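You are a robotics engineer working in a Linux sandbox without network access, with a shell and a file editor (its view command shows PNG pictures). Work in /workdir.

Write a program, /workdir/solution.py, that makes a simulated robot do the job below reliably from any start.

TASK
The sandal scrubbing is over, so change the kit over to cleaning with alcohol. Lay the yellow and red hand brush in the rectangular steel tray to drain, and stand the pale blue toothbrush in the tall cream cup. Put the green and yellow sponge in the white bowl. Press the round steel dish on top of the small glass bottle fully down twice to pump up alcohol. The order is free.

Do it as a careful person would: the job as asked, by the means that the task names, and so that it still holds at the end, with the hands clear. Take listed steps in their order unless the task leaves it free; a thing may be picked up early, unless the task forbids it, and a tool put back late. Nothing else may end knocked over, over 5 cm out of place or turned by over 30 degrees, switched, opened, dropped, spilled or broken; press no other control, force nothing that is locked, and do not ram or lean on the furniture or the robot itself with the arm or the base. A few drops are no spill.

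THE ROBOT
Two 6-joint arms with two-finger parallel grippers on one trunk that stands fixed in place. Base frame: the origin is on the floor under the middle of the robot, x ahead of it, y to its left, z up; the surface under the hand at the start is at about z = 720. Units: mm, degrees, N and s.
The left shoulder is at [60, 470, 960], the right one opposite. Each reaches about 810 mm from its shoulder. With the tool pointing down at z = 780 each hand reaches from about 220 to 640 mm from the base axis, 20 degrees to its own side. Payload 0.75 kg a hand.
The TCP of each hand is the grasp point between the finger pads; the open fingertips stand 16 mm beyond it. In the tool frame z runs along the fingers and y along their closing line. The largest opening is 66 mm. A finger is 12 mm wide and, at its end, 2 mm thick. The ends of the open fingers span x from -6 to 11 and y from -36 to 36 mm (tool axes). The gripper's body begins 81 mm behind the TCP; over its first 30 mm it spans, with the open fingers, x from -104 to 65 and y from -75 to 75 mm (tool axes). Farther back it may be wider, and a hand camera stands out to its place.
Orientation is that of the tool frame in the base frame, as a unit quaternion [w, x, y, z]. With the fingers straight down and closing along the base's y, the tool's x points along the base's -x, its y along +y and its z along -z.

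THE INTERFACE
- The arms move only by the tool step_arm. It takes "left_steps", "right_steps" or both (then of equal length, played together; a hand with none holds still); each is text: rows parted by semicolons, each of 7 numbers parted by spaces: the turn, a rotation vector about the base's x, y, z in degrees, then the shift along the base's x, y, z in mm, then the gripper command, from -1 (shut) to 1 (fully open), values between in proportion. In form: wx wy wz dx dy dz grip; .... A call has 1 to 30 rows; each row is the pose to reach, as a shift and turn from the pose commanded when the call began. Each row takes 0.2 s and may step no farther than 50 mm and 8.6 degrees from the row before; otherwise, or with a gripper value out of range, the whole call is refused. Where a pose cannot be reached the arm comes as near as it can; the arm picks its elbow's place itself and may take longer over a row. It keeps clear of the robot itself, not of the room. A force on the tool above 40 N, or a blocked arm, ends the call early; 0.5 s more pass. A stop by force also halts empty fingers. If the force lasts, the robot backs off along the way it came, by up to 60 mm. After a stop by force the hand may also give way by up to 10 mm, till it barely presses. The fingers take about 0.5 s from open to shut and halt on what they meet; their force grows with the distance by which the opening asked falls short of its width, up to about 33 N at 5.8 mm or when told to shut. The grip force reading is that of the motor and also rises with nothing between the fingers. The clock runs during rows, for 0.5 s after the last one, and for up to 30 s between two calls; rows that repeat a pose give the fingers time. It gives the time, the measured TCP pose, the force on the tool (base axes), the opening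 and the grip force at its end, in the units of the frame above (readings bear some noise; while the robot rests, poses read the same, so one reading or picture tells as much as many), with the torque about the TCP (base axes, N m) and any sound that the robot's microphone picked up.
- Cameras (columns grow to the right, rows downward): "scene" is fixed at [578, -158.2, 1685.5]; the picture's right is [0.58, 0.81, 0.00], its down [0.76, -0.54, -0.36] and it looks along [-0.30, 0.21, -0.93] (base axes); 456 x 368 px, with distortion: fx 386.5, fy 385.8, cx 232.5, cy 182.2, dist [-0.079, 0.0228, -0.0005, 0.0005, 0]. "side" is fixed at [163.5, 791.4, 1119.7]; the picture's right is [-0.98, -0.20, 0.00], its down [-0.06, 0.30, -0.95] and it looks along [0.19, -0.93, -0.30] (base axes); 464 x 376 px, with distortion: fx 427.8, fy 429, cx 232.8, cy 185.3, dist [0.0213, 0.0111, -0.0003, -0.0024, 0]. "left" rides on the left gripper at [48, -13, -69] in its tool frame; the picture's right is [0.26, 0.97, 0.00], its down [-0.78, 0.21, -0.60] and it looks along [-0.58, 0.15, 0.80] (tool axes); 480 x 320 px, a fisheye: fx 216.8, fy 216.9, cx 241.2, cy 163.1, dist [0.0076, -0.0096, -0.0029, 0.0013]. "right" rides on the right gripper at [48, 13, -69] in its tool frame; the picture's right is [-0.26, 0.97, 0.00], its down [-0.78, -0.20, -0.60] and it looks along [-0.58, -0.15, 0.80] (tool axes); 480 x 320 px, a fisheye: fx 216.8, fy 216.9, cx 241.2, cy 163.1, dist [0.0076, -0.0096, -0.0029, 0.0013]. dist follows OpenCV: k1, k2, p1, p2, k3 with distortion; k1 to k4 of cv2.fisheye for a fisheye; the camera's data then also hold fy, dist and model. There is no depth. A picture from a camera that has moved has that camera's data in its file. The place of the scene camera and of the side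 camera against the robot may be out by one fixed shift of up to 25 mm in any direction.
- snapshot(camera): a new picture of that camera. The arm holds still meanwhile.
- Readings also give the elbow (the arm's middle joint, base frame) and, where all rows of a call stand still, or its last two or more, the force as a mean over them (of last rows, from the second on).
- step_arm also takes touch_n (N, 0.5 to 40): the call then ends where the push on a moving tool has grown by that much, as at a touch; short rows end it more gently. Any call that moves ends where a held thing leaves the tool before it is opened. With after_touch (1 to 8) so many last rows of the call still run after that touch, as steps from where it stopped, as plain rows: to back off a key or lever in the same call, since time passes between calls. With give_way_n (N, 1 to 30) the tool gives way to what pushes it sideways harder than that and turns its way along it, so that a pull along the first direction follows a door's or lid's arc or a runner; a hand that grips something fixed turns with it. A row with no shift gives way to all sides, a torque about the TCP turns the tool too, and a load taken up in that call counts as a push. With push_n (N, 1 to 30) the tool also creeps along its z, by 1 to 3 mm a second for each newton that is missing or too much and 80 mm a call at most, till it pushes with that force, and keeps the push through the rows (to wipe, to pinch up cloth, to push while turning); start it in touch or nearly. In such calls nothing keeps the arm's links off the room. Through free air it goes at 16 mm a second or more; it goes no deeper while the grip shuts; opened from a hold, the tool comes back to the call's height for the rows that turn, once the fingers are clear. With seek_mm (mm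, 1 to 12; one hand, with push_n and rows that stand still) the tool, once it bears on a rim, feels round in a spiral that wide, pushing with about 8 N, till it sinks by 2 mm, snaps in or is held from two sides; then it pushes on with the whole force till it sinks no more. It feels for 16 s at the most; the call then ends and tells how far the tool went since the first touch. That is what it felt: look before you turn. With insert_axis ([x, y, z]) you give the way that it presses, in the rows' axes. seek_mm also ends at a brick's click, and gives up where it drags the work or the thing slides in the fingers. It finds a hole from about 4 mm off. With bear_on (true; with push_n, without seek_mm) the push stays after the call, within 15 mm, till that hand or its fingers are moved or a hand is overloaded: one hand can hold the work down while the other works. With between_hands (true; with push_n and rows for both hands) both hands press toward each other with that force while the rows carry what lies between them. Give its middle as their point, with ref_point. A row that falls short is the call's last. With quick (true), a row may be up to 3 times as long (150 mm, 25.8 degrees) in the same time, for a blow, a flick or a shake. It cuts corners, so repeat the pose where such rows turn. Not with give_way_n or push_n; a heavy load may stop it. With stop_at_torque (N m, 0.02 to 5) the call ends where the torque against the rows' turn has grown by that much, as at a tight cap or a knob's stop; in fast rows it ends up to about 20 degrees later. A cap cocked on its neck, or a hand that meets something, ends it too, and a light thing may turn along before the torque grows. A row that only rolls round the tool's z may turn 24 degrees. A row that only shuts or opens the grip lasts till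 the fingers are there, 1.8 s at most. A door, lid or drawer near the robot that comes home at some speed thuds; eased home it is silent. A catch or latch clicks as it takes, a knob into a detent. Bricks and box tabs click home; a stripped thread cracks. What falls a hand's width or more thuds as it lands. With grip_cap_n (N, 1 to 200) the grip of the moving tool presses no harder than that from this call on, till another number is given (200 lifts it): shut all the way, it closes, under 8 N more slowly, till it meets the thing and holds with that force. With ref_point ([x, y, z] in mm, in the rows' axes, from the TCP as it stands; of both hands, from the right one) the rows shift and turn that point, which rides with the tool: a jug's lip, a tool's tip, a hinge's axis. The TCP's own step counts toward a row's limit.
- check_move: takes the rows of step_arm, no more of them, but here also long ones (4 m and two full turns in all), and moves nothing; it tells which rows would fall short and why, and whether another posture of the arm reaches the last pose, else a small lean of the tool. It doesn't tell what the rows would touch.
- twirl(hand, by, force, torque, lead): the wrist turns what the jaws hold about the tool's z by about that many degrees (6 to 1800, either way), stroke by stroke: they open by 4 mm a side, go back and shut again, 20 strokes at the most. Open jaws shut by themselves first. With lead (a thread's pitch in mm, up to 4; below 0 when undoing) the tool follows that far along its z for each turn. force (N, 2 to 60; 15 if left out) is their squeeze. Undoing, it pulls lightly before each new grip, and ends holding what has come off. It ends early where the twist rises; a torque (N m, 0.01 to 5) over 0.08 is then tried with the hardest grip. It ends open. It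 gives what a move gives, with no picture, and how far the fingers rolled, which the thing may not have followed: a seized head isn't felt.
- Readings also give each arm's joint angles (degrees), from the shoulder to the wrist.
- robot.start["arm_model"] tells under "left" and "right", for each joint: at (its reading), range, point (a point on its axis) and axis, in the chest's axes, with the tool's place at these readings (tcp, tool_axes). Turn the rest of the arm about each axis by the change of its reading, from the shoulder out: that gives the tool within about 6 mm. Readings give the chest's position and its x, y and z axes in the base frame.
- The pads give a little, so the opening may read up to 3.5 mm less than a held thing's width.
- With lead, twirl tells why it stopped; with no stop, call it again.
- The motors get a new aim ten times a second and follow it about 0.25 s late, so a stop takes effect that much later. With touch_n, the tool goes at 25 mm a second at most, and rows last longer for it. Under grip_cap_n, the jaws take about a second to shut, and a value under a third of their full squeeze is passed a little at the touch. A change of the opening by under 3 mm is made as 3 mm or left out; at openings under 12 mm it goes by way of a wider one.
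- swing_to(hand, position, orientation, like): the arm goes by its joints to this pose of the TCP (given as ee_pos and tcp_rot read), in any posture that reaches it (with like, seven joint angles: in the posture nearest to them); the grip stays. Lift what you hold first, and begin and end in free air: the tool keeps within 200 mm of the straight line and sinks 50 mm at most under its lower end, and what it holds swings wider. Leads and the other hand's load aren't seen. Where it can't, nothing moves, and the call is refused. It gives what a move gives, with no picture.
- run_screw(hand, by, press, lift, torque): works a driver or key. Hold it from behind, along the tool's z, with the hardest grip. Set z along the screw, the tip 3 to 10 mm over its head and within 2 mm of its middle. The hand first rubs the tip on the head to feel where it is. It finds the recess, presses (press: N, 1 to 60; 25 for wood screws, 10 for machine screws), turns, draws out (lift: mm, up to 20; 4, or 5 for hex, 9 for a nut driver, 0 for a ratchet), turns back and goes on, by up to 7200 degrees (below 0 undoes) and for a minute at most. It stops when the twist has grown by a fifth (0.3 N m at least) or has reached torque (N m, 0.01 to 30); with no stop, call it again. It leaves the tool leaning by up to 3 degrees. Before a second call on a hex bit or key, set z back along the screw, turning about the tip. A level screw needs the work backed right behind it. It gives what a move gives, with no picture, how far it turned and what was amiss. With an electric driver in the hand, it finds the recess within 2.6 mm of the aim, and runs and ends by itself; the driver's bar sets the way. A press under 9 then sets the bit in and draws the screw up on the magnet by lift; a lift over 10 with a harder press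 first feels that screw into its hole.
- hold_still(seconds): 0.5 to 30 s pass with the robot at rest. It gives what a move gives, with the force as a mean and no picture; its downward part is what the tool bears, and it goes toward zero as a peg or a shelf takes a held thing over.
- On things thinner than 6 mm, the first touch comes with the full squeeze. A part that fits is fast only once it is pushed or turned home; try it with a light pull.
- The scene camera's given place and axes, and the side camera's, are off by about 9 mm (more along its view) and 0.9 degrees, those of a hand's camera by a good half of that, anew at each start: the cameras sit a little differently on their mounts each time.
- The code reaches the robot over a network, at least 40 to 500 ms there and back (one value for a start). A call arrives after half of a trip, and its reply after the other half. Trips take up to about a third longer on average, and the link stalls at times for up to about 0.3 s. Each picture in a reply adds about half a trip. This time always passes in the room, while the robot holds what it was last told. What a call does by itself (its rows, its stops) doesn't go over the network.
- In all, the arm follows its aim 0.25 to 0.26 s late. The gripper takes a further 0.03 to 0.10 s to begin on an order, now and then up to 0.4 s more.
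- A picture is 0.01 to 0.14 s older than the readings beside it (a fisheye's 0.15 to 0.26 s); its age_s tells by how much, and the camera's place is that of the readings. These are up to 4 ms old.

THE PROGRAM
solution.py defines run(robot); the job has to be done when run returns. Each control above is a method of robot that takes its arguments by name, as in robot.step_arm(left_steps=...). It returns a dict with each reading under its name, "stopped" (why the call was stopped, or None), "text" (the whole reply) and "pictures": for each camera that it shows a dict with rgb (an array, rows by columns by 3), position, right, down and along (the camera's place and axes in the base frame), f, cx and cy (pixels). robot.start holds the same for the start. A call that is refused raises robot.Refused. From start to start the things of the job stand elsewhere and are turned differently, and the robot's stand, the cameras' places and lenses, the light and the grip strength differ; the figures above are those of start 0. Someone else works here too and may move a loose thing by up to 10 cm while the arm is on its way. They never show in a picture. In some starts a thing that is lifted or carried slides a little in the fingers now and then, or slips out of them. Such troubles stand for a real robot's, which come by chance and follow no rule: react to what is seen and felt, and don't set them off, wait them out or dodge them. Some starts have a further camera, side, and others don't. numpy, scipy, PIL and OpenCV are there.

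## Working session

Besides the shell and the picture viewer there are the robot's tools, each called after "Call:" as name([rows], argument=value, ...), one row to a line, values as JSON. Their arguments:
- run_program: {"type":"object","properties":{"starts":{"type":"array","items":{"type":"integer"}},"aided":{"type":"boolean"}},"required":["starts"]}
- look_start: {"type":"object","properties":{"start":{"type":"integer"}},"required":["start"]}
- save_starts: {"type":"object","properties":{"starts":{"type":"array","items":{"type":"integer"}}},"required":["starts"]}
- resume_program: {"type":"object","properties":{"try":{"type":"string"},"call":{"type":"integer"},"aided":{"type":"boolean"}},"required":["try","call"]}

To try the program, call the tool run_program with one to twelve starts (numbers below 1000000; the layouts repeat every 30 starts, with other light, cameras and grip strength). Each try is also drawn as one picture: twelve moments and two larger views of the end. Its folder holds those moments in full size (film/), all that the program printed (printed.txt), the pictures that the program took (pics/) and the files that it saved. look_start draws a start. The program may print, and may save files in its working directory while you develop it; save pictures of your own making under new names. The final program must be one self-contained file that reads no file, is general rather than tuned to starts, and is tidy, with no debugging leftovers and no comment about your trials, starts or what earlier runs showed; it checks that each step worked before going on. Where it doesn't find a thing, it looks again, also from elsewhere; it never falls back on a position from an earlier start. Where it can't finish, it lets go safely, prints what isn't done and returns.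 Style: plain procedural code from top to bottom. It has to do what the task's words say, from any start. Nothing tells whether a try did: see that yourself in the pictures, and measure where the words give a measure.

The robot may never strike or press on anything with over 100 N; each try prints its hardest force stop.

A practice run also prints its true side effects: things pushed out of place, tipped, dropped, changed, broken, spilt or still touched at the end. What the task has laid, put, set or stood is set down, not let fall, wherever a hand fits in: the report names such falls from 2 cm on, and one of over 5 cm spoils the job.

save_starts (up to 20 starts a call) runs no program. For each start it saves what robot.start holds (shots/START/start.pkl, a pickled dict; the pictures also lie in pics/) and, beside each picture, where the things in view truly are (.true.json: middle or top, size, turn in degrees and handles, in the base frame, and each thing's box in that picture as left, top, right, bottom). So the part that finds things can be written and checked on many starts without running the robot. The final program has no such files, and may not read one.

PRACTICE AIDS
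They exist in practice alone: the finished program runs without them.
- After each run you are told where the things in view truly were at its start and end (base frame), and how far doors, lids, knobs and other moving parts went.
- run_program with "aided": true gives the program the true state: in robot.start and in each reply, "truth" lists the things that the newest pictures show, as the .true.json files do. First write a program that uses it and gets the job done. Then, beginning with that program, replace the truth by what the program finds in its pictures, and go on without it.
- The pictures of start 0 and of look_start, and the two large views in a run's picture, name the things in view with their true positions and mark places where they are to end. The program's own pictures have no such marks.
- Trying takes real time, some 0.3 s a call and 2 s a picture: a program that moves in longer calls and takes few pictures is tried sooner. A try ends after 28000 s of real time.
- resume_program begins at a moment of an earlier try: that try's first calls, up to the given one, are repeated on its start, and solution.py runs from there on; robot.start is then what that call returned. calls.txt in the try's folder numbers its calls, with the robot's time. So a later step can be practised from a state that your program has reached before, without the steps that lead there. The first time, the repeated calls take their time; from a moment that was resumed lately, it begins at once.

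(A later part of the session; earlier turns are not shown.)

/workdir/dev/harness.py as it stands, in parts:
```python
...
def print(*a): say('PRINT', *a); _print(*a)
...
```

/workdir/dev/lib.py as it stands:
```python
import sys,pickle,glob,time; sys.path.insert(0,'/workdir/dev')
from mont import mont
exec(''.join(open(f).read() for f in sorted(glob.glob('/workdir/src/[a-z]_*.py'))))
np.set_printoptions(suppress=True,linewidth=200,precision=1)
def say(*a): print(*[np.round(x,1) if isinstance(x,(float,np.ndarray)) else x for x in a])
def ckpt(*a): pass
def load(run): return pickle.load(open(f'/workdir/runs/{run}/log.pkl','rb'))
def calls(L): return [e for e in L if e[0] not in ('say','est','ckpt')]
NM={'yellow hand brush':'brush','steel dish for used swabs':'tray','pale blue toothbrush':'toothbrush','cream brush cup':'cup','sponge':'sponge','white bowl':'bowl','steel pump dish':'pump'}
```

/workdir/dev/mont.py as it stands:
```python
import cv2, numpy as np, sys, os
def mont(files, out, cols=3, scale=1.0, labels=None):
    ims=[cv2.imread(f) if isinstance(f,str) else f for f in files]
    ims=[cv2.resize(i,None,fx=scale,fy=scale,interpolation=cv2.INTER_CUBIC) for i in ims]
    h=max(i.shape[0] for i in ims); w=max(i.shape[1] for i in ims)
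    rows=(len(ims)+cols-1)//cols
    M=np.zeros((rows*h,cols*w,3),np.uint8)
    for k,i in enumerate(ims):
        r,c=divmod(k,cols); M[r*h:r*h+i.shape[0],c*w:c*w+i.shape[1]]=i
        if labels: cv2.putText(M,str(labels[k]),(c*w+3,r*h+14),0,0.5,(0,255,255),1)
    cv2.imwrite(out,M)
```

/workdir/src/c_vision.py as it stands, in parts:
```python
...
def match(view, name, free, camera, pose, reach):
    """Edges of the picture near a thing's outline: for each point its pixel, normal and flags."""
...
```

```bash
cd /workdir && cat src/e_tasks.py
```

```text
# ---------------------------------------------------------------- finding things

def leaning(hand, spot, tilts, yaws):
    """Tool orientations that lean away from the shoulder by these tilts, each with how little it is liked."""
    outward = unit((spot - SHOULDER[hand]) * [1, 1, 0])
    for tilt, yaw in product(tilts, yaws):
        yield 0.01 * tilt ** 2 + 0.0005 * yaw ** 2, rot(np.cross(outward, UP) * tilt) @ rot([0, 0, yaw]) @ DOWN


def cheapest(choices):
    return min(choices, key=lambda choice: choice[0])


def inspect(spot, hands=HANDS, distance=270):
    """Brings the best placed hand camera over a spot of the table and looks; gives the things seen."""
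    spot, choices = np.r_[spot[:2], TABLE], [(np.inf, None, None, None)]
    for hand in hands:
        points = carried_points(hand)
        sight_line = unit(np.array([-0.2, 0.75 * SIDE[hand] if state["held"][hand] else 0, 1]))
        for cost, axes in leaning(hand, spot, range(0, 46, 9), range(-120, 121, 30)):
            place = raised(points, spot - axes @ (mount_pose(hand)[0] + distance * sight_line), axes)
            cost += strain(hand, place, axes, points) + 40 * (sight_line @ axes[2] + 1)
            choices.append((cost + 0.02 * np.linalg.norm(place - tool_pose(hand)[0]), hand, place, axes))
    _, hand, place, axes = cheapest(choices)
    if not hand:
        return set()
    park(OTHER[hand])
    travel(hand, place, axes, 12.0)
    return look(hand)


def sweep(hand, x, z, yaw):
    """Looks over a hand's half of the table from three places in a row."""
    axes = rot([0, 0, yaw * SIDE[hand]]) @ DOWN
    park(OTHER[hand])
    for y in (330, 200, 70):
        place = raised(carried_points(hand), np.array([x, -y * SIDE[hand], z]), axes)
        if reachable(hand, place, axes):
            travel(hand, place, axes, 25.0)
            look(hand)


def find(*names):
    """Looks where these things may have been glimpsed, then all over the table, till they are found."""
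    for (x, z, yaw), hand in product(((340, 990, 0), (440, 990, 0), (330, 970, 70), (450, 970, -70)), HANDS):
        for name in names:
            if name not in state["known"] and name in state["hints"]:
                inspect(state["hints"].pop(name)[1])
        if set(names) <= state["known"]:
            return
        sweep(hand, x, z, yaw)
    if not set(names) <= state["known"]:
        raise Missing(f"the {' and the '.join(set(names) - state['known'])} could not be found")


def confirm(hand, name, room):
    """Makes sure that a thing has stayed in place, as far as this hand's camera can tell."""
    before = where(name)
    if name in look(hand, name):
        if np.abs(where(name) - before)[:3 if SYMMETRY[name] else 2].max() > room:
            raise Trouble(f"the {name} has moved")
        return
    view = state["view"]
    hidden = share_in_view(view, name, free_for(view, name)) < GLIMPSE
    missed_wrongly_before = np.linalg.norm(state["doubts"].get(name, np.inf) - before[:2]) < 8
    if hidden or missed_wrongly_before or (name == "cup" and shows_flank(view)):
        state["known"].add(name)
    else:
        state["doubts"][name] = before[:2]
        lose(name, before)
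        raise Trouble(f"the {name} is not where it was")


def close_in(hand, name, pose, heights, way=UP):
    """Comes down along a way onto a pose in a thing's frame, and confirms the thing's place at each height."""
    for height in heights:
        place, axes = combine(frame_of(name), (pose[0] + way * height, pose[1]))
        if not travel(hand, place, axes, 1.0 + height / 30):
            say('NOT THERE', tool_pose(hand)[0] - place)
        confirm(hand, name, 8 + height / 8)
        say(name, height, name in LOG[-1][2]['seen'] if LOG[-1][0] == 'est' else '?', 'off', (tool_pose(hand)[0] - combine(frame_of(name), pose)[0]) @ frame_of(name)[1], width(hand))


# ---------------------------------------------------------------- choosing how to hold and to set down

# For each thing: where it may be held (x, y and yaw in its own frame, and how little that is liked),
# the tool's pitches there, the fingertips' height, the opening before the grip and the grip's force.
# The sponge is as wide as the open fingers, so they take it across a corner.
HOLD = {"sponge": dict(sites=[(33, 18, 45, 0), (-33, 18, 135, 0), (-33, -18, 225, 0), (33, -18, 315, 0)],
                       pitches=(10, 0, 20, -10, 30), height=10.0, opening=66.0, force=15),
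        "brush": dict(sites=[(12, 0, 0, 0), (25, 0, 0, 1.5)],
                      pitches=(0, 10, -10, 20, -20, 30, -30), height=7.0, opening=52.0, force=200),
        "toothbrush": dict(sites=[(-10, 0, 0, 0), (5, 0, 0, 1.5), (18, 0, 0, 3), (30, 0, 0, 9)],
                           pitches=(24, 32, 16, 8, 0, -8), height=-1.0, opening=30.0, force=200)}
ROOM = {"tray": 5, "bowl": 5, "cup": 9}  # the gap that the hand should keep to each vessel
WORST = 150  # the cost beyond which a pose is not taken


def grasps(name):
    """Tool poses in the thing's own frame, each with how little it is liked."""
    hold = HOLD[name]
    for (x, y, yaw, cost), flip, pitch, roll in product(hold["sites"], (0, 180), hold["pitches"], (0, -6, 6, -12, 12)):
        axes = rot([0, 0, yaw]) @ rot([roll, 0, 0]) @ rot([0, pitch, 0]) @ rot([0, 0, flip]) @ DOWN
        height = hold["height"] + 6 * abs(axes[2, 0]) + hold["opening"] / 2 * abs(axes[2, 1])
        cost += 0.01 * (pitch - hold["pitches"][0]) ** 2 + 0.3 * roll ** 2
        cup_hidden = name == "toothbrush" and flip
        yield cost + 40 * bool(cup_hidden), (np.array([x, y, height]) - axes @ TIP, axes)


def rests(name, grasp):
    """Poses in a vessel's frame in which its thing may be let go, with how little each is liked and the way out."""
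    if name == "brush":
        for flip, yaw in product((0, 180), (0, -18, 18)):
            axes = rot([0, 0, flip + yaw]) @ rot([0, 3, 0])
            yield 0.03 * abs(yaw), (axes @ [-25, 0, 0] + UP * 4, axes), UP
    elif name == "sponge":
        held_end = 0 if grasp[0][0] > 0 else 180
        for yaw, tilt in product(range(0, 360, 15), (35, 25)):
            axes = rot([0, 0, yaw]) @ rot([0, -tilt, 0]) @ rot([0, 0, held_end])
            low_edge = UP * (14 + 0.6 * (35 - tilt)) - (21 + 0.7 * (35 - tilt)) * heading(yaw)
            yield 0.3 * (35 - tilt), (low_edge + 47 * axes @ heading(held_end), axes), UP + 0.2 * heading(yaw)
    else:
        for yaw, lean, spin in product(range(0, 360, 15), (20, 12), (0, -25, 25)):
            axes = rot([0, 0, yaw]) @ rot([0, lean - 90, 0]) @ rot([spin, 0, 0])
            tail = UP * 12 - 0.75 * lean * heading(yaw)
            yield (0.2 * (20 - lean) + 0.004 * spin ** 2, (tail - axes @ [-88, 0, 4], axes),
                   UP + lean / 110 * heading(yaw))


def best_rest(hand, name, grasp, bound=np.inf):
    """The cost, the pose and the way out with which this hand best lets the thing go, if better than the bound."""
    goal, gripper = GOAL[name], hand_points(HOLD[name]["opening"])
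    points = np.vstack([gripper, bulk_points(name, invert(grasp))])
    frame, best = frame_of(goal), (bound, None, None)
    for cost, rest, way in rests(name, grasp):
        place, axes = combine(combine(frame, rest), grasp)
        cost += 0.002 * np.degrees(np.arccos(-axes[2, 2])) ** 2
        if cost < best[0] and reachable(hand, place, axes):
            cost += strain(hand, place, axes, points, (name, goal))
            gap = distance_to(goal, place + gripper @ axes.T).min()
            cost += 0.6 * max(ROOM[goal] - gap, 0) ** 2 + 60 * (gap < 2)
            best = cheapest([best, (cost, rest, way)])
    return best


def best_grasp(name):
    """The hand and the grasp with which the thing is best taken and set down, or else just taken."""
    points = hand_points(HOLD[name]["opening"])
    choices = sorted(((cost + strain(hand, *combine(frame_of(name), grasp), points, (name,)), hand, grasp)
                      for hand in HANDS for cost, grasp in grasps(name)), key=lambda choice: choice[0])
    if choices[0][0] > WORST:
        lose(name, where(name))
        raise Trouble(f"no hand can take the {name}")
    best = (choices[0][0] + WORST, *choices[0][1:])
    for cost, hand, grasp in choices:
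        if cost < best[0]:
            more, rest, _ = best_rest(hand, name, grasp, best[0] - cost)
            if rest:
                best = (cost + more, hand, grasp)
    say('plan', name, best[1], best[0], best[2][0] + best[2][1] @ TIP, rotvec(best[2][1] @ DOWN.T))
    return best[1:]


def vantage(hand, goal, place, axes):
    """The safe place nearest to this one from which the hand camera sees a vessel past what the hand holds."""
    view, rim = state["view"], edge_points(EDGES[goal][0], where(goal), place)[0]
    place, choices = raised(carried_points(hand), place, axes), []
    for distance, yaw in product(range(0, 151, 25), range(0, 360, 30)):
        spot = place + distance * heading(yaw)
        pixels = project(view["picture"], combine((spot, axes), mount_pose(hand)), rim)
        choices.append((distance - 400 * min(sample(view["free"], pixels).mean(), 0.8)
                        + 1000 * (not reachable(hand, spot, axes, 3)), spot))
    return cheapest(choices)[1]


# ---------------------------------------------------------------- taking and setting down

def pick(name):
    """Takes a thing up; gives the hand that holds it."""
    find(name, GOAL[name])
    hand, grasp = best_grasp(name)
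    park(OTHER[hand])
    set_opening(hand, HOLD[name]["opening"])
    close_in(hand, name, grasp, (110, 60, 36, 0))
    set_opening(hand, 0, 16, grip_cap_n=HOLD[name]["force"])
    say('width', width(hand), state["reading"][hand + "_grasp_force"])
    if not WIDTHS[name][0] < width(hand) < WIDTHS[name][1]:
        set_opening(hand, HOLD[name]["opening"], grip_cap_n=200)
        raise Trouble(f"the fingers did not close on the {name}")
    state["held"][hand], state["grasp"][hand] = name, grasp
    state["known"].discard(name)
    state["hints"].pop(name, None)
    rise(hand)
    say('width', width(hand), state["reading"][hand + "_grasp_force"])
    return hand


def let_go(hand):
    """Opens the fingers and draws them back along the tool; gives the frame that the thing had."""
    name, state["held"][hand] = state["held"][hand], None
    frame = combine(tool_pose(hand), invert(state["grasp"][hand]))
    set_opening(hand, HOLD[name]["opening"], 7, grip_cap_n=200)
    place, axes = tool_pose(hand)
    line(hand, place - 45 * axes[:, 2], axes, 8)
    state["robot"].snapshot(camera=hand)
    return frame


def set_aside(hand):
    """Lays what a hand holds on a free spot of the table, near its vessel."""
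    name, grasp, points = state["held"][hand], state["grasp"][hand], carried_points(hand)
    choices = []
    for x, y, yaw in product(range(300, 481, 45), range(-280, 281, 40), range(0, 360, 30)):
        frame = (np.array([x, y, TABLE + 1]), rot([0, 0, yaw]))
        place, axes = combine(frame, grasp)
        cost = strain(hand, place, axes, points) + 0.1 * np.linalg.norm(frame[0][:2] - where(GOAL[name])[:2])
        if cost < np.inf:
            cost += max(35 - clearance(bulk_points(name, frame), ()), 0) ** 2
        choices.append((cost, place, axes))
    _, place, axes = cheapest(choices)
    park(OTHER[hand])
    travel(hand, place + UP * 30, axes)
    settle(hand, place, axes, 2.0, 6)
    lose(name, let_go(hand)[0])


def put(hand, name):
    """Sets a held thing into its vessel."""
    goal, grasp = GOAL[name], state["grasp"][hand]
    find(goal)
    _, rest, way = best_rest(hand, name, grasp, 2 * WORST)
    if not rest:
        set_aside(hand)
        raise Trouble(f"the {hand} hand cannot bring the {name} to the {goal}")
    say('rest', _, rest[0], rotvec(rest[1]))
    park(OTHER[hand])
    look(hand)
    place, axes = combine(frame_of(goal), combine(rest, grasp))
    travel(hand, vantage(hand, goal, place, axes), axes, 6.0)
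    confirm(hand, goal, 25)
    say('vantage', tool_pose(hand)[0] - place, LOG[-1][2]['seen'] if LOG[-1][0] == 'est' else '?')
    depth = BULK[goal][3]
    close_in(hand, goal, combine(rest, grasp), (depth + 15, depth / 2, 0), way)
    state["placed"][name] = let_go(hand)


def lies_in(name):
    """Looks from above whether a thing is in its vessel."""
    for distance in (270, 320, 240):
        find(GOAL[name])
        if GOAL[name] in inspect(where(GOAL[name]), distance=distance):
            inside = shows_inside(state["view"], name)
            if inside is not None:
                return inside
    return False


def holder(name):
    return next((hand for hand in HANDS if state["held"][hand] == name), None)


def stow(name):
    """Gets a thing into its vessel, unless it is there already."""
    goal = GOAL[name]
    outside = name in state["known"] and np.linalg.norm((where(name) - where(goal))[:2]) > 40
    if not holder(name) and not outside and lies_in(name):
        state["known"].discard(name)
        state["placed"].setdefault(name, frame_of(goal))
        return
    state["placed"].pop(name, None)
    put(holder(name) or pick(name), name)
    recover()
    if not lies_in(name):
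        raise Trouble(f"the {name} is not seen in the {goal}")


# ---------------------------------------------------------------- pumping

DISH = np.array([0.0, 0.0, 99.0])  # the middle of the pump's dish, from the bottle's foot
STROKE = 6.0


def press(hand, place, axes):
    """Presses with more and more force till the dish sinks no farther; gives how far it sank."""
    q = joints_for(hand, place - UP * 2, axes)
    touch = q + GIVE * friction(q, q - joints(hand))
    last, heights = None, []
    for newtons in (0, 6, 12, 16, 20, 24, 27, 30, 33, 36):
        aim = touch - GIVE * levers(hand, q)[:, 2] * newtons
        going, last = command(hand, [aim] * 4, last), aim
        say(newtons, 'tip', tool_pose(hand)[0] - place, 'F', force(hand))
        if not going:
            break
        heights.append(tool_pose(hand)[0][2])
        sunk = heights[0] - heights[-1]
        if sunk > 2 * STROKE or (sunk > STROKE - 1 and heights[-3:][0] - heights[-1] < 0.6):
            break
    line(hand, place + UP * 16, axes, 5)
    return heights[0] - min(heights) if heights else 0.0


def pump(name):
    """Presses the dish fully down till that has been done twice."""
    if state["strokes"] == 2:
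        return
    find(name)
    spot = frame_of(name)[0] + DISH
    _, hand, axes = cheapest((3 * cost + strain(hand, spot - axes @ TIP, axes, hand_points(0), (name,)), hand, axes)
                             for hand in HANDS
                             for cost, axes in leaning(hand, spot, range(0, 21, 5), range(-90, 91, 45)))
    park(OTHER[hand])
    set_opening(hand, 0)
    heights = (110, 55, 25, 8)
    while state["strokes"] < 2:
        close_in(hand, name, combine(invert((np.zeros(3), frame_of(name)[1])), (DISH - axes @ TIP, axes)), heights)
        sunk = press(hand, frame_of(name)[0] + DISH - axes @ TIP, axes)
        say('sunk', sunk)
        if not STROKE - 2.5 < sunk < 2 * STROKE:
            raise Trouble(f"the pump's dish sank by {sunk:.1f} mm")
        state["strokes"] += 1
        heights = (25, 8)
    recover()


# ---------------------------------------------------------------- the job

def recover():
    """Lifts both hands clear and opens those that hold nothing."""
    for hand in HANDS:
        rise(hand)
        if not state["held"][hand]:
            set_opening(hand, 66, grip_cap_n=200)


def attempt(step, *arguments, tries=5):
    """Takes a step till it works; gives None, or else what went wrong last."""
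    for number in range(tries):
        try:
            if number:
                recover()
            return step(*arguments)
        except (Trouble, state["robot"].Refused) as trouble:
            print(trouble)
            reason = str(trouble)
            if isinstance(trouble, Missing):
                break
    return reason


def survey():
    for hand in HANDS:
        park(hand)
        look(hand)
    for hand in HANDS:
        sweep(hand, 320, 1000, 0)


def run(robot):
    begin(robot)
    attempt(survey)
    undone = {}
    for name in ("sponge", "pump", "brush", "toothbrush"):
        ckpt(name)
        undone[name] = attempt(pump if name == "pump" else stow, name)
        if holder(name):
            attempt(set_aside, holder(name))
        attempt(recover)
    for hand in HANDS:
        attempt(park, hand)
    for name, reason in undone.items():
        if reason:
            print(f"Not done with the {name}: {reason}.")
```

```bash
cd /workdir && cat dev/harness.py dev/build.sh dev/says.py dev/pm.py dev/tr.py dev/ed.py; ls runs | tail -30
```

```text
# ---- development only
import pickle, traceback, time
np.set_printoptions(suppress=True, linewidth=200, precision=1)
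LOG = []
class Proxy:
    def __init__(self, robot): self.r = robot; self.start = robot.start; self.Refused = robot.Refused; LOG.append(('start', {}, robot.start))
    def __getattr__(self, name):
        def call(**k):
            out = getattr(self.r, name)(**k); LOG.append((name, k, out))
            if out.get('stopped'): say('STOPPED', out['stopped'])
            for l in out.get('text', '').split('\n'):
                if 'sound' in l or 'hear' in l: say('SOUND', l)
            return out
        return call
def ncalls(): return sum(e[0] not in ('start', 'say', 'est', 'ckpt') for e in LOG)
def say(*a):
    t = f'[{ncalls()}] ' + ' '.join(str(np.round(x, 1)) if isinstance(x, (float, np.ndarray)) else str(x) for x in a); LOG.append(('say', t, None))
import copy
def ckpt(tag=''):
    LOG.append(("ckpt", ncalls(), copy.deepcopy({k: v for k, v in state.items() if k not in ("robot", "view")}))); say('CKPT', tag)
def restore(robot, run, n):
    k = 0; state["opening"] = {}
    for e in pickle.load(open(f'/workdir/runs/{run}/log.pkl', 'rb')):
        if e[0] == 'ckpt': state.update(e[2])
        elif e[0] == 'est':
            if e[1] in HANDS: state.update({q: v for q, v in e[2].items() if q in ('mean', 'cov', 'known', 'held', 'grasp', 'placed')})
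        elif e[0] not in ('start', 'say'):
            k += 1
            if k > n: break
            if e[0] == 'step_arm':
                note(e[2])
                for h in HANDS:
                    if h + '_steps' in e[1]: state['opening'][h] = 33 * (1 + float(e[1][h + '_steps'].split()[-1]))
    state['robot'] = robot; ckpt()
def truth(name, *cams):
    for c in cams or ('scene',):
        for t in state['robot'].snapshot(camera=c).get('truth', []):
            if name in t['name']: return {q: t[q] for q in t if q in ('centre', 'yaw', 'tilt', 'top_z', 'corners')}
_look = look
def look(hand, *a):
    known = set(state['known']); before = {n: where(n) for n in known}
    out = _look(hand, *a)
    LOG.append(('est', hand, dict(mean=state['mean'].copy(), cov=state['cov'].copy(), placed=dict(state['placed']), target=a and a[0], cam=camera_pose(hand), tool=tool_pose(hand), seen=out, known=set(state['known']), held=dict(state['held']), grasp=dict(state['grasp']))))
    if known - state['known']: say('LOST', known - state['known'])
    for n in known & state['known']:
        d = where(n) - before[n]
        if np.linalg.norm(d[:2]) > 12: say('JUMP', n, d)
    return out
_follow = follow
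def follow(hand, path, *a, **k):
    q, t = joints(hand), torques(hand); out = _follow(hand, path, *a, **k)
    LOG.append(('est', 'follow', dict(hand=hand, q=q, t=t, path=np.array(path), q1=joints(hand), t1=torques(hand)))); return out
_run = run
_print = print
def print(*a): say('PRINT', *a); _print(*a)
def run(robot):
    t = time.time()
    try: (experiment if 'experiment' in globals() else _run)(Proxy(robot))
    except BaseException: _print(traceback.format_exc()[-900:]); say(traceback.format_exc())
    finally:
        say('real time', round(time.time() - t)); pickle.dump(LOG, open('log.pkl', 'wb'))
#!/bin/bash
# usage: build.sh [experiment file] | build.sh final
cd /workdir
if [ "$1" = final ]; then cat src/[a-z]_*.py > solution.py; else cat src/[a-z]_*.py dev/harness.py $1 > solution.py; fi
python3 -m py_compile solution.py && rm -rf __pycache__
import sys,pickle,glob
for run in sys.argv[1:]:
    print('==',run)
    for e in pickle.load(open(run+'/log.pkl','rb')):
        if e[0]=='say': print(e[1])
# pm.py cols scale run:a-b ... : montage over several runs
import sys,pickle,cv2,numpy as np; sys.path.insert(0,'/workdir/dev')
from mont import mont
ims=[]; lab=[]
for spec in sys.argv[3:]:
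    run,rs=spec.split(':')
    L=[e for e in pickle.load(open(f'/workdir/runs/{run}/log.pkl','rb')) if e[0] not in ('say','est','ckpt')]
    for a in rs.split(','):
        lo,hi=(a.split('-')+[a])[:2]
        for k in range(int(lo),min(int(hi)+1,len(L))):
            for c,p in L[k][2].get('pictures',{}).items():
                ims.append(cv2.resize((255*(p['rgb'][...,::-1]/255.)**.7).astype(np.uint8),(480,320)) if c not in('left','right') else (255*(p['rgb'][...,::-1]/255.)**.7).astype(np.uint8)); lab.append(f'{run[9:]}/{k}')
mont(ims,'/workdir/view/a.png',int(sys.argv[1]),float(sys.argv[2]),lab)
# tr.py run name from to: truth of a thing over the calls, beside the tool's readings
import sys; sys.path.insert(0,'/workdir/dev')
from lib import *
L=calls(load(sys.argv[1])); names=sys.argv[2].split(',')
for k in range(int(sys.argv[3]),min(int(sys.argv[4])+1,len(L))):
    n,a,o=L[k]
    if n=='step_arm':
        h='left' if 'left_steps' in a else 'right'; last=o
        if len(sys.argv)>5: print(k,h,'rows',a[h+'_steps'].count(';')+1,'t',o['time'],o[h+'_ee_pos'],o[h+'_width'],o[h+'_grasp_force'],o['stopped'] or '')
    else:
        for t in o.get('truth',[]):
            if NM.get(t['name']) in names: print(k,NM[t['name']],{q:t[q] for q in t if q in('centre','yaw','tilt','foot_top_z','top_z','now')})
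def sub(f,a,b,n=1):
    f='/workdir/'+f; s=open(f).read(); assert s.count(a)>=1,(f,a); assert n==0 or s.count(a)==1,('many',f,a); open(f,'w').write(s.replace(a,b))
def cut(f,a,b,new=''):
    f='/workdir/'+f; s=open(f).read(); i=s.index(a); j=s.index(b,i); open(f,'w').write(s[:i]+new+s[j:])
008_start0
008_start1
008_start3
009_start1
009_start2
009_start3
009_start4
010_start2
011_start2
012_start1
013_start1
013_start2
013_start4
014_start5
014_start6
014_start7
015_start10
015_start11
015_start12
015_start13
015_start8
015_start9
016_start14
016_start15
016_start16
016_start17
016_start18
016_start19
016_start30
016_start41
```

```bash
cd /workdir && python3 dev/says.py runs/016_start19 | head -150
```

```text
== runs/016_start19
[6] JUMP toothbrush [11.7 -4.5 -0.4]
[17] CKPT sponge
[17] plan sponge right 14.7 [-33.   18.   13.4] [  5.7  -2.4 -45. ]
[19] sponge 110 True off [  2.1   2.8 114.5] 66.0
[21] sponge 60 True off [ 0.3 -0.1 60.5] 66.0
[23] sponge 36 True off [-0.1  0.6 35.7] 66.0
[26] sponge 0 True off [-0.3  0.3  0.2] 66.0
[27] width 14.8 11.4
[28] width 13.2 13.8
[28] rest 3.2 [ 8.8 15.2 41. ] [  36.5   21.  -115.6]
[31] vantage [-77.1   0.1 106.2] {'cup', 'tray', 'bowl'}
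[34] bowl 74 True off [ 7.1 11.7 76.8] 12.2
[36] bowl 29.5 True off [ 4.   4.7 30.6] 12.2
[39] bowl 0 True off [-1.2 -0.3 -0.2] 11.6
[48] cover sponge [0.0, 0.0, 0.072]
[48] CKPT pump
[49] SOUND heard: thud
[52] pump 110 True off [  0.7  -1.4 112.8] 0.0
[55] pump 55 True off [ 0.4 -0.9 55. ] 0.0
[58] pump 25 True off [-0.   0.1 25.4] 0.0
[61] pump 8 True off [0.3 0.5 8.1] 0.0
[62] 0 tip [0.1 0.1 0.3] F [-8.4 -6.1  3.7]
[63] 6 tip [ 0.6  0.5 -0.3] F [-3.  -2.4 11. ]
[64] 12 tip [ 0.8  0.3 -2.6] F [-4.9 -3.5 14.8]
[65] 16 tip [ 0.7  0.3 -3.5] F [-0.8 -0.5 19.5]
[66] 20 tip [ 0.6  0.3 -5.2] F [ 5.5  5.  24.5]
[67] 24 tip [ 0.5  0.2 -5.5] F [ 3.   2.2 26.1]
[68] 27 tip [ 0.6  0.2 -6.1] F [ 3.2  2.5 29.4]
[69] 30 tip [ 0.8  0.4 -6.6] F [ 7.   4.4 37.1]
[70] 33 tip [ 0.8  0.3 -6.6] F [-1.7 -0.2 38.3]
[71] sunk 6.9
[73] pump 25 True off [ 0.3  0.3 24.9] 0.0
[75] pump 8 True off [-0.2 -0.9  7.9] 0.0
[76] 0 tip [-0.1 -0.9 -0.1] F [2.5 0.9 8.8]
[77] 6 tip [-0.5 -1.  -1.7] F [ 1.8  0.1 14. ]
[78] 12 tip [-0.2 -0.8 -3.1] F [ 6.2  2.6 18.8]
[79] 16 tip [-0.9 -0.9 -4. ] F [ 2.3 -0.4 22.2]
[80] 20 tip [-0.8 -0.9 -4.8] F [ 7.2  3.4 26.2]
[81] 24 tip [-0.8 -1.1 -6.1] F [ 3.5  0.5 28.6]
[82] 27 tip [-0.8 -1.2 -6.5] F [ 3.3  0.4 32.3]
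[83] 30 tip [-0.9 -1.1 -6.6] F [ 5.9  2.3 37.2]
[84] sunk 6.5
[85] CKPT brush
[85] plan brush left 12.4 [12.   0.  10.8] [ 6.  10.   0.5]
[90] brush 110 True off [ -0.1   1.5 111.1] 52.0
[92] brush 60 True off [-1.2 -0.2 61.6] 52.0
[95] brush 36 True off [ 0.1 -0.  36.3] 52.0
[98] brush 0 True off [-0.1  0.1 -0.1] 52.0
[99] width 29.8 30.1
[100] width 29.8 29.8
[100] rest 0.4 [25.  -0.   5.3] [ -4.7   0.  179.9]
[103] vantage [ 34.8  64.7 121.7] {'tray'}
[106] tray 33 True off [ 1.3 -0.4 33.1] 29.8
[109] tray 9.0 True off [2.2 0.1 8. ] 29.8
[114] tray 0 True off [-0.8  0.8 -0.5] 29.8
[121] cover brush [0.371, 0.0, 0.136]
[121] CKPT toothbrush
[121] plan toothbrush left 25.8 [18.  0. -1.] [0. 0. 0.]
[125] LOST {'toothbrush'}
[125] PRINT the toothbrush is not where it was
[129] cover toothbrush [0.0, 0.0, 0.062]
[135] LOST {'toothbrush'}
[200] PRINT the toothbrush could not be found
[201] PRINT Not done with the toothbrush: the toothbrush could not be found.
[201] real time 617
```

```bash
cd /workdir && python3 dev/pm.py 4 0.9 016_start19:26-62 && python3 dev/tr.py 016_start19 sponge,toothbrush,bowl 26 62 v; ls runs/016_start19 runs/016_start19/film
```

```text
26 toothbrush {'centre': [321.0, 122.0, 727.0], 'yaw': -10.0, 'tilt': 0, 'foot_top_z': [720.0, 735.0]}
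26 sponge {'centre': [320.0, -14.0, 736.0], 'top_z': 752.0}
26 bowl {'centre': [495.0, -14.0, 750.0], 'yaw': 69.0, 'tilt': 0, 'foot_top_z': [720.0, 779.0]}
27 right rows 16 t 61.1 [346.2, -31.0, 750.3] 14.8 11.4 
28 right rows 9 t 63.7 [348.6, -28.1, 873.1] 13.2 13.8 
29 toothbrush {'centre': [321.0, 122.0, 727.0], 'yaw': -10.0, 'tilt': 0, 'foot_top_z': [720.0, 735.0]}
29 sponge {'centre': [323.0, -14.0, 856.0], 'top_z': 878.0}
29 bowl {'centre': [495.0, -14.0, 750.0], 'yaw': 69.0, 'tilt': 0, 'foot_top_z': [720.0, 779.0]}
30 right rows 14 t 67.8 [443.3, 6.2, 912.5] 12.2 12.5 
31 toothbrush {'centre': [321.0, 122.0, 727.0], 'yaw': -10.0, 'tilt': 0, 'foot_top_z': [720.0, 735.0]}
31 sponge {'centre': [426.0, -3.0, 878.0], 'top_z': 916.0}
31 bowl {'centre': [495.0, -14.0, 750.0], 'yaw': 69.0, 'tilt': 0, 'foot_top_z': [720.0, 779.0]}
32 right rows 8 t 70.9 [528.1, 13.9, 917.9] 12.2 12.1 
33 right rows 5 t 72.7 [528.2, 14.1, 883.1] 12.2 12.5 
34 toothbrush {'centre': [321.0, 122.0, 727.0], 'yaw': -10.0, 'tilt': 0, 'foot_top_z': [720.0, 735.0]}
34 sponge {'centre': [511.0, 5.0, 847.0], 'top_z': 886.0}
34 bowl {'centre': [495.0, -14.0, 750.0], 'yaw': 69.0, 'tilt': 0, 'foot_top_z': [720.0, 779.0]}
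35 right rows 5 t 75.0 [524.0, 7.1, 837.0] 12.2 13.2 
36 toothbrush {'centre': [321.0, 122.0, 727.0], 'yaw': -10.0, 'tilt': 0, 'foot_top_z': [720.0, 735.0]}
36 sponge {'centre': [507.0, -2.0, 802.0], 'top_z': 840.0}
36 bowl {'centre': [495.0, -14.0, 750.0], 'yaw': 69.0, 'tilt': 0, 'foot_top_z': [720.0, 779.0]}
37 right rows 5 t 77.5 [519.6, 0.5, 806.8] 12.2 12.6 
38 right rows 4 t 79.6 [518.5, 2.9, 806.1] 11.6 14.0 
39 toothbrush {'centre': [321.0, 122.0, 727.0], 'yaw': -10.0, 'tilt': 0, 'foot_top_z': [720.0, 735.0]}
39 sponge {'centre': [502.0, -7.0, 771.0], 'top_z': 809.0}
39 bowl {'centre': [495.0, -14.0, 750.0], 'yaw': 69.0, 'tilt': 0, 'foot_top_z': [720.0, 779.0]}
40 right rows 7 t 82.3 [517.8, 3.4, 806.1] 66.0 0.0 
41 right rows 9 t 84.9 [500.9, -12.8, 842.6] 66.0 0.0 
42 toothbrush {'centre': [321.0, 122.0, 727.0], 'yaw': -10.0, 'tilt': 0, 'foot_top_z': [720.0, 735.0]}
42 sponge {'centre': [492.0, -18.0, 803.0], 'top_z': 854.0}
42 bowl {'centre': [495.0, -14.0, 750.0], 'yaw': 69.0, 'tilt': 0, 'foot_top_z': [720.0, 779.0]}
43 right rows 5 t 87.1 [500.6, -12.6, 870.7] 66.0 0.1 
44 right rows 30 t 94.0 [464.7, -32.2, 909.7] 66.0 0.0 
45 right rows 7 t 96.1 [458.6, -42.8, 905.9] 66.0 0.1 
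46 toothbrush {'centre': [321.0, 122.0, 727.0], 'yaw': -10.0, 'tilt': 0, 'foot_top_z': [720.0, 735.0]}
46 sponge {'centre': [504.0, -28.0, 874.0], 'top_z': 907.0}
46 bowl {'centre': [495.0, -14.0, 750.0], 'yaw': 69.0, 'tilt': 0, 'foot_top_z': [720.0, 779.0]}
47 right rows 8 t 99.7 [448.2, -51.1, 961.9] 66.0 0.1 
48 toothbrush {'centre': [321.0, 122.0, 727.0], 'yaw': -10.0, 'tilt': 0, 'foot_top_z': [720.0, 735.0]}
48 sponge {'centre': [481.0, -20.0, 933.0], 'top_z': 964.0}
48 bowl {'centre': [495.0, -14.0, 750.0], 'yaw': 69.0, 'tilt': 0, 'foot_top_z': [720.0, 779.0]}
49 right rows 5 t 102.8 [448.5, -51.6, 962.6] 0.0 23.6 
50 right rows 11 t 105.7 [383.8, -240.1, 955.0] 0.0 23.0 
51 right rows 4 t 107.3 [384.6, -239.4, 948.3] 0.0 23.1 
52 toothbrush {'centre': [320.0, 124.0, 727.0], 'yaw': -9.0, 'tilt': 0, 'foot_top_z': [720.0, 735.0]}
52 sponge {'centre': [274.0, 94.0, 740.0], 'top_z': 760.0}
52 bowl {'centre': [495.0, -14.0, 750.0], 'yaw': 69.0, 'tilt': 0, 'foot_top_z': [720.0, 779.0]}
53 right rows 6 t 110.2 [381.5, -238.9, 890.0] 0.0 23.4 
54 right rows 4 t 111.7 [384.2, -238.5, 890.4] 0.0 23.7 
55 toothbrush {'centre': [320.0, 124.0, 727.0], 'yaw': -9.0, 'tilt': 0, 'foot_top_z': [720.0, 735.0]}
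55 sponge {'centre': [274.0, 94.0, 740.0], 'top_z': 760.0}
55 bowl {'centre': [495.0, -14.0, 750.0], 'yaw': 69.0, 'tilt': 0, 'foot_top_z': [720.0, 779.0]}
56 right rows 5 t 114.0 [384.0, -237.0, 862.6] 0.0 23.5 
57 right rows 4 t 115.6 [383.5, -237.0, 860.8] 0.0 23.6 
58 toothbrush {'centre': [320.0, 124.0, 727.0], 'yaw': -9.0, 'tilt': 0, 'foot_top_z': [720.0, 735.0]}
58 sponge {'centre': [274.0, 94.0, 740.0], 'top_z': 760.0}
58 bowl {'centre': [495.0, -14.0, 750.0], 'yaw': 69.0, 'tilt': 0, 'foot_top_z': [720.0, 779.0]}
59 right rows 4 t 117.8 [383.1, -237.3, 845.5] 0.0 22.9 
60 right rows 4 t 119.3 [383.7, -236.9, 843.7] 0.0 23.3 
61 toothbrush {'centre': [320.0, 124.0, 727.0], 'yaw': -9.0, 'tilt': 0, 'foot_top_z': [720.0, 735.0]}
61 sponge {'centre': [274.0, 94.0, 740.0], 'top_z': 760.0}
61 bowl {'centre': [495.0, -14.0, 750.0], 'yaw': 69.0, 'tilt': 0, 'foot_top_z': [720.0, 779.0]}
62 right rows 4 t 121.4 [383.4, -237.3, 835.8] 0.0 23.8 
runs/016_start19:
calls.txt
film
film.png
log.pkl
pics
printed.txt
solution.py

runs/016_start19/film:
00_0s.png
01_30s.png
02_61s.png
03_80s.png
04_100s.png
05_125s.png
06_149s.png
07_191s.png
08_226s.png
09_270s.png
10_341s.png
11_396s.png
```

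View /workdir/view/a.png

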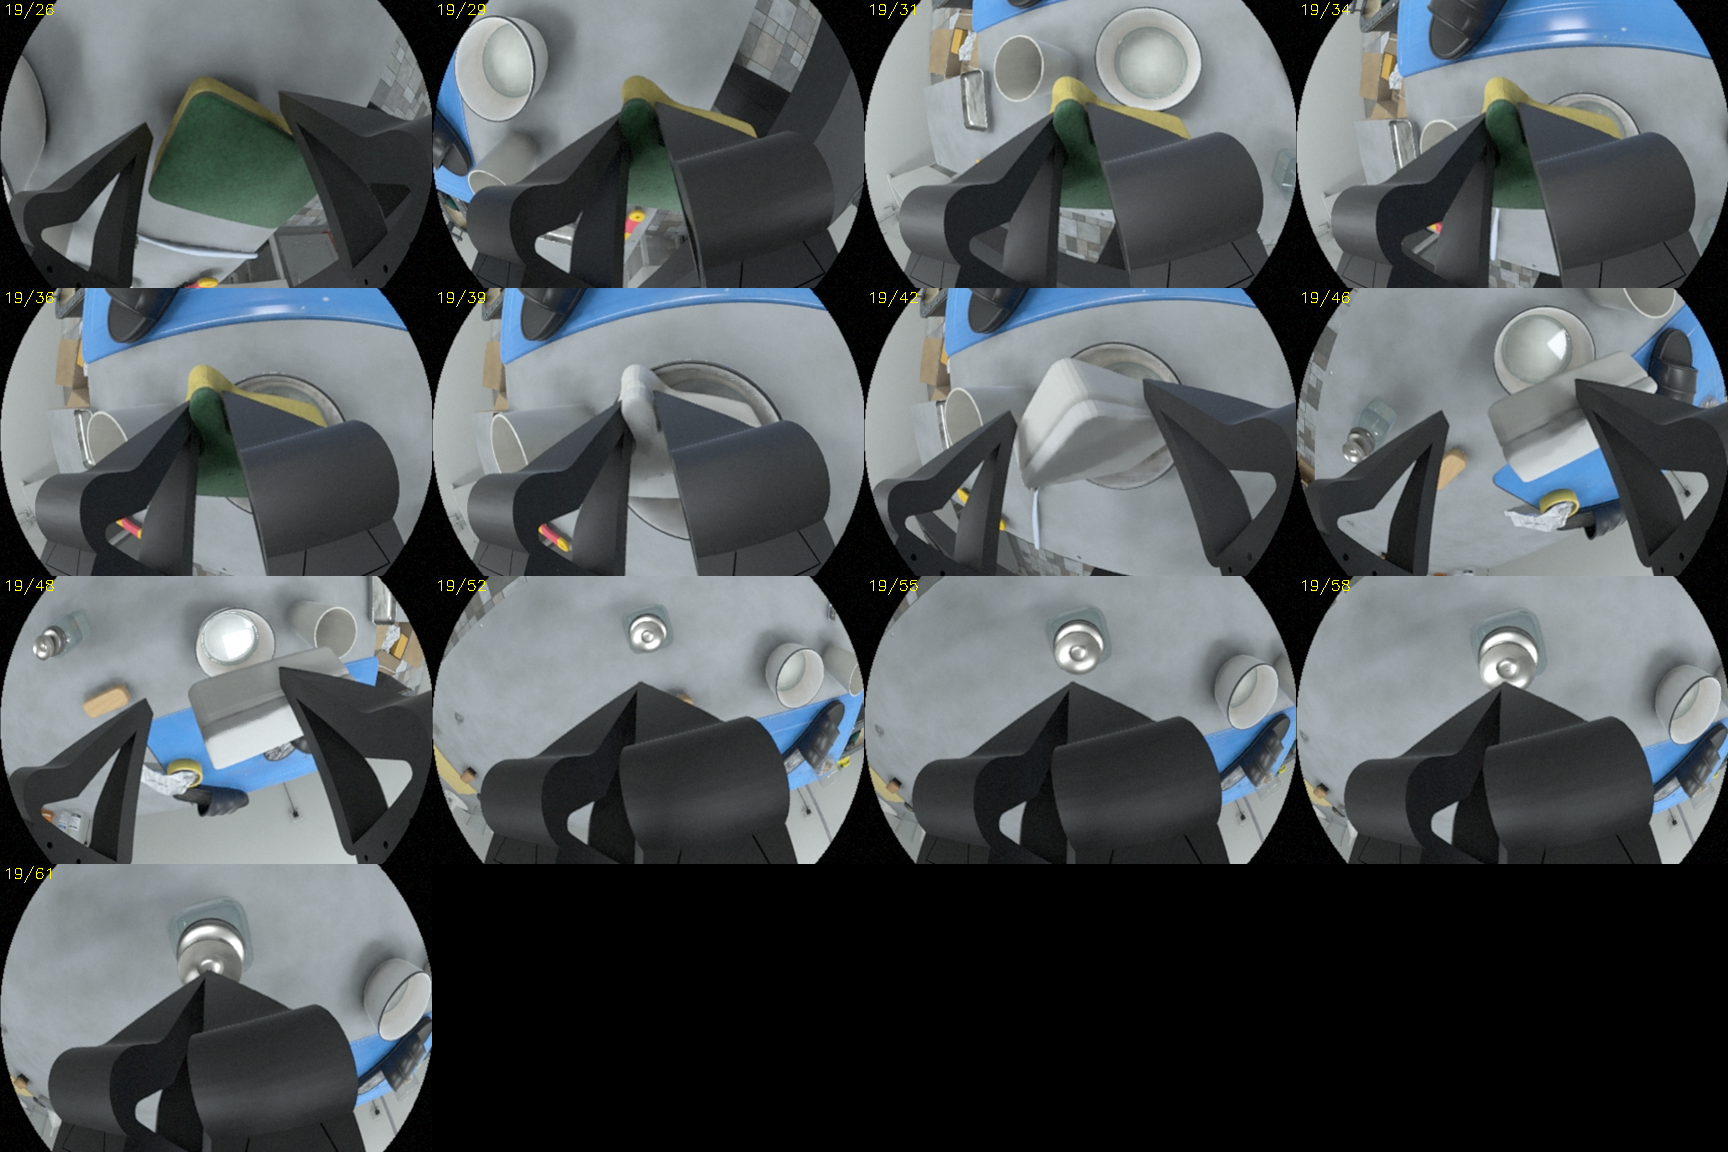

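```bash
cd /workdir && cat dev/lib.py; cat > dev/rel.py <<'EOF'
# rel.py runs...: the sponge's grip and release
import sys,glob,pickle,re; sys.path.insert(0,'/workdir/dev')
from lib import *
spec=[]
for run in sys.argv[1:]:
    L=pickle.load(open(run+'/log.pkl','rb'))
    S=[e[1] for e in L if e[0]=='say']
    C=[e for e in L if e[0] not in('say','est','ckpt')]
    for i,s in enumerate(S):
        if 'plan sponge' in s: plan=s
        if re.match(r'\[\d+\] bowl 0 ',s):
            n=int(s[1:s.index(']')])
            w=[x.split()[2:] for x in S[:i] if ' width ' in x][-2:]
            def sp(k):
                for t in C[k][2].get('truth',[]):
                    if NM.get(t['name'])=='sponge': return t['centre'],t['top_z']
            print(run[5:],plan.split(' ',3)[3],w,s.split()[-1],sp(n),sp(n+3))
            spec.append(f'{run[5:]}:{n+3}')
print(' '.join(spec))
EOF
python3 dev/rel.py runs/014* runs/015* runs/016*
```

```text
import sys,pickle,glob,time; sys.path.insert(0,'/workdir/dev')
from mont import mont
exec(''.join(open(f).read() for f in sorted(glob.glob('/workdir/src/[a-z]_*.py'))))
np.set_printoptions(suppress=True,linewidth=200,precision=1)
def say(*a): print(*[np.round(x,1) if isinstance(x,(float,np.ndarray)) else x for x in a])
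def ckpt(*a): pass
def load(run): return pickle.load(open(f'/workdir/runs/{run}/log.pkl','rb'))
def calls(L): return [e for e in L if e[0] not in ('say','est','ckpt')]
NM={'yellow hand brush':'brush','steel dish for used swabs':'tray','pale blue toothbrush':'toothbrush','cream brush cup':'cup','sponge':'sponge','white bowl':'bowl','steel pump dish':'pump'}
014_start5 right 12.5 [ 34.  -19.   14.5] [ -1.8  11.8 -45.4] [['22.1', '4.7'], ['7.9', '15.9']] 7.6 ([479.0, -118.0, 771.0], 813.0) ([476.0, -120.0, 769.0], 814.0)
014_start6 right 17.1 [ 34.  -19.   13.4] [ -5.7   2.4 -45. ] [['26.0', '4.3'], ['10.9', '12.4']] 10.4 ([488.0, -99.0, 776.0], 814.0) ([488.0, -102.0, 768.0], 811.0)
014_start7 right 12.5 [-34.  -19.   14.5] [  14.6   -2.2 -133.9] [['16.9', '5.3'], ['7.5', '16.4']] 7.3 ([458.0, -72.0, 771.0], 813.0) ([459.0, -75.0, 768.0], 812.0)
015_start10 right 14.2 [-33.  -18.   13.4] [   2.9   -7.1 -134.8] [['11.6', '11.2'], ['6.8', '17.3']] 6.7 ([477.0, -93.0, 768.0], 815.0) ([469.0, -92.0, 771.0], 817.0)
015_start11 right 11.8 [ 33.  -18.   12.1] [ 23.5  -9.7 133.3] [['14.0', '13.1'], ['14.0', '13.1']] 14.0 ([495.0, -236.0, 774.0], 813.0) ([499.0, -233.0, 768.0], 811.0)
015_start12 right 11.8 [-33.   18.   12.1] [ -7.9 -19.  -44.5] [['14.6', '11.4'], ['9.4', '11.8']] 9.2 ([576.0, -129.0, 771.0], 814.0) ([574.0, -128.0, 768.0], 812.0)
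015_start13 right 11.8 [33.  18.  12.1] [-7.9 19.  44.5] [['14.3', '12.0'], ['13.2', '12.6']] 13.2 ([496.0, -132.0, 773.0], 813.0) ([499.0, -135.0, 768.0], 813.0)
015_start8 right 11.8 [ 33.  -18.   12.1] [ 23.5  -9.7 133.3] [['13.9', '14.5'], ['13.9', '13.6']] 13.9 ([517.0, -147.0, 776.0], 814.0) ([512.0, -148.0, 767.0], 810.0)
015_start9 right 12.8 [-33.  -18.   12.1] [  23.5    9.7 -133.3] [['14.1', '13.3'], ['14.1', '12.6']] 14.1 ([469.0, -49.0, 776.0], 814.0) ([471.0, -54.0, 767.0], 810.0)
016_start14 right 14.2 [-33.   18.   13.4] [  5.7  -2.4 -45. ] [['16.5', '9.0'], ['13.8', '12.6']] 12.0 ([512.0, -38.0, 770.0], 810.0) ([509.0, -40.0, 768.0], 812.0)
016_start15 right 12.3 [ 33.  -18.   14.5] [ -1.8  11.8 -45.4] [['14.0', '12.1'], ['13.2', '13.4']] 13.2 ([504.0, -184.0, 773.0], 812.0) ([499.0, -186.0, 768.0], 811.0)
016_start16 right 14.1 [ 33.  -18.   13.4] [  2.9   7.1 134.8] [['14.3', '13.6'], ['13.9', '13.2']] 13.9 ([507.0, -96.0, 771.0], 811.0) ([503.0, -97.0, 769.0], 813.0)
016_start17 right 12.3 [ 33.  -18.   14.5] [ -1.8  11.8 -45.4] [['14.4', '12.6'], ['14.0', '12.2']] 14.2 ([475.0, -127.0, 774.0], 813.0) ([470.0, -128.0, 768.0], 812.0)
016_start18 right 12.3 [-33.  -18.   14.5] [  14.6   -2.2 -133.9] [['12.5', '13.8'], ['13.2', '11.0']] 11.2 ([428.0, -88.0, 768.0], 814.0) ([427.0, -92.0, 771.0], 819.0)
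016_start19 right 14.7 [-33.   18.   13.4] [  5.7  -2.4 -45. ] [['14.8', '11.4'], ['13.2', '13.8']] 11.6 ([502.0, -7.0, 771.0], 809.0) ([492.0, -18.0, 803.0], 854.0)
016_start30 right 12.3 [ 33.  -18.   14.5] [ -1.8  11.8 -45.4] [['17.2', '9.1'], ['13.7', '13.0']] 12.1 ([500.0, -108.0, 775.0], 814.0) ([493.0, -111.0, 767.0], 810.0)
016_start41 right 12.3 [ 33.  -18.   14.5] [ -1.8  11.8 -45.4] [['16.0', '10.0'], ['11.2', '14.0']] 11.2 ([513.0, -226.0, 772.0], 812.0) ([506.0, -226.0, 767.0], 809.0)
014_start5:46 014_start6:46 014_start7:50 015_start10:50 015_start11:47 015_start12:56 015_start13:47 015_start8:46 015_start9:49 016_start14:49 016_start15:48 016_start16:46 016_start17:49 016_start18:95 016_start19:42 016_start30:48 016_start41:46
```

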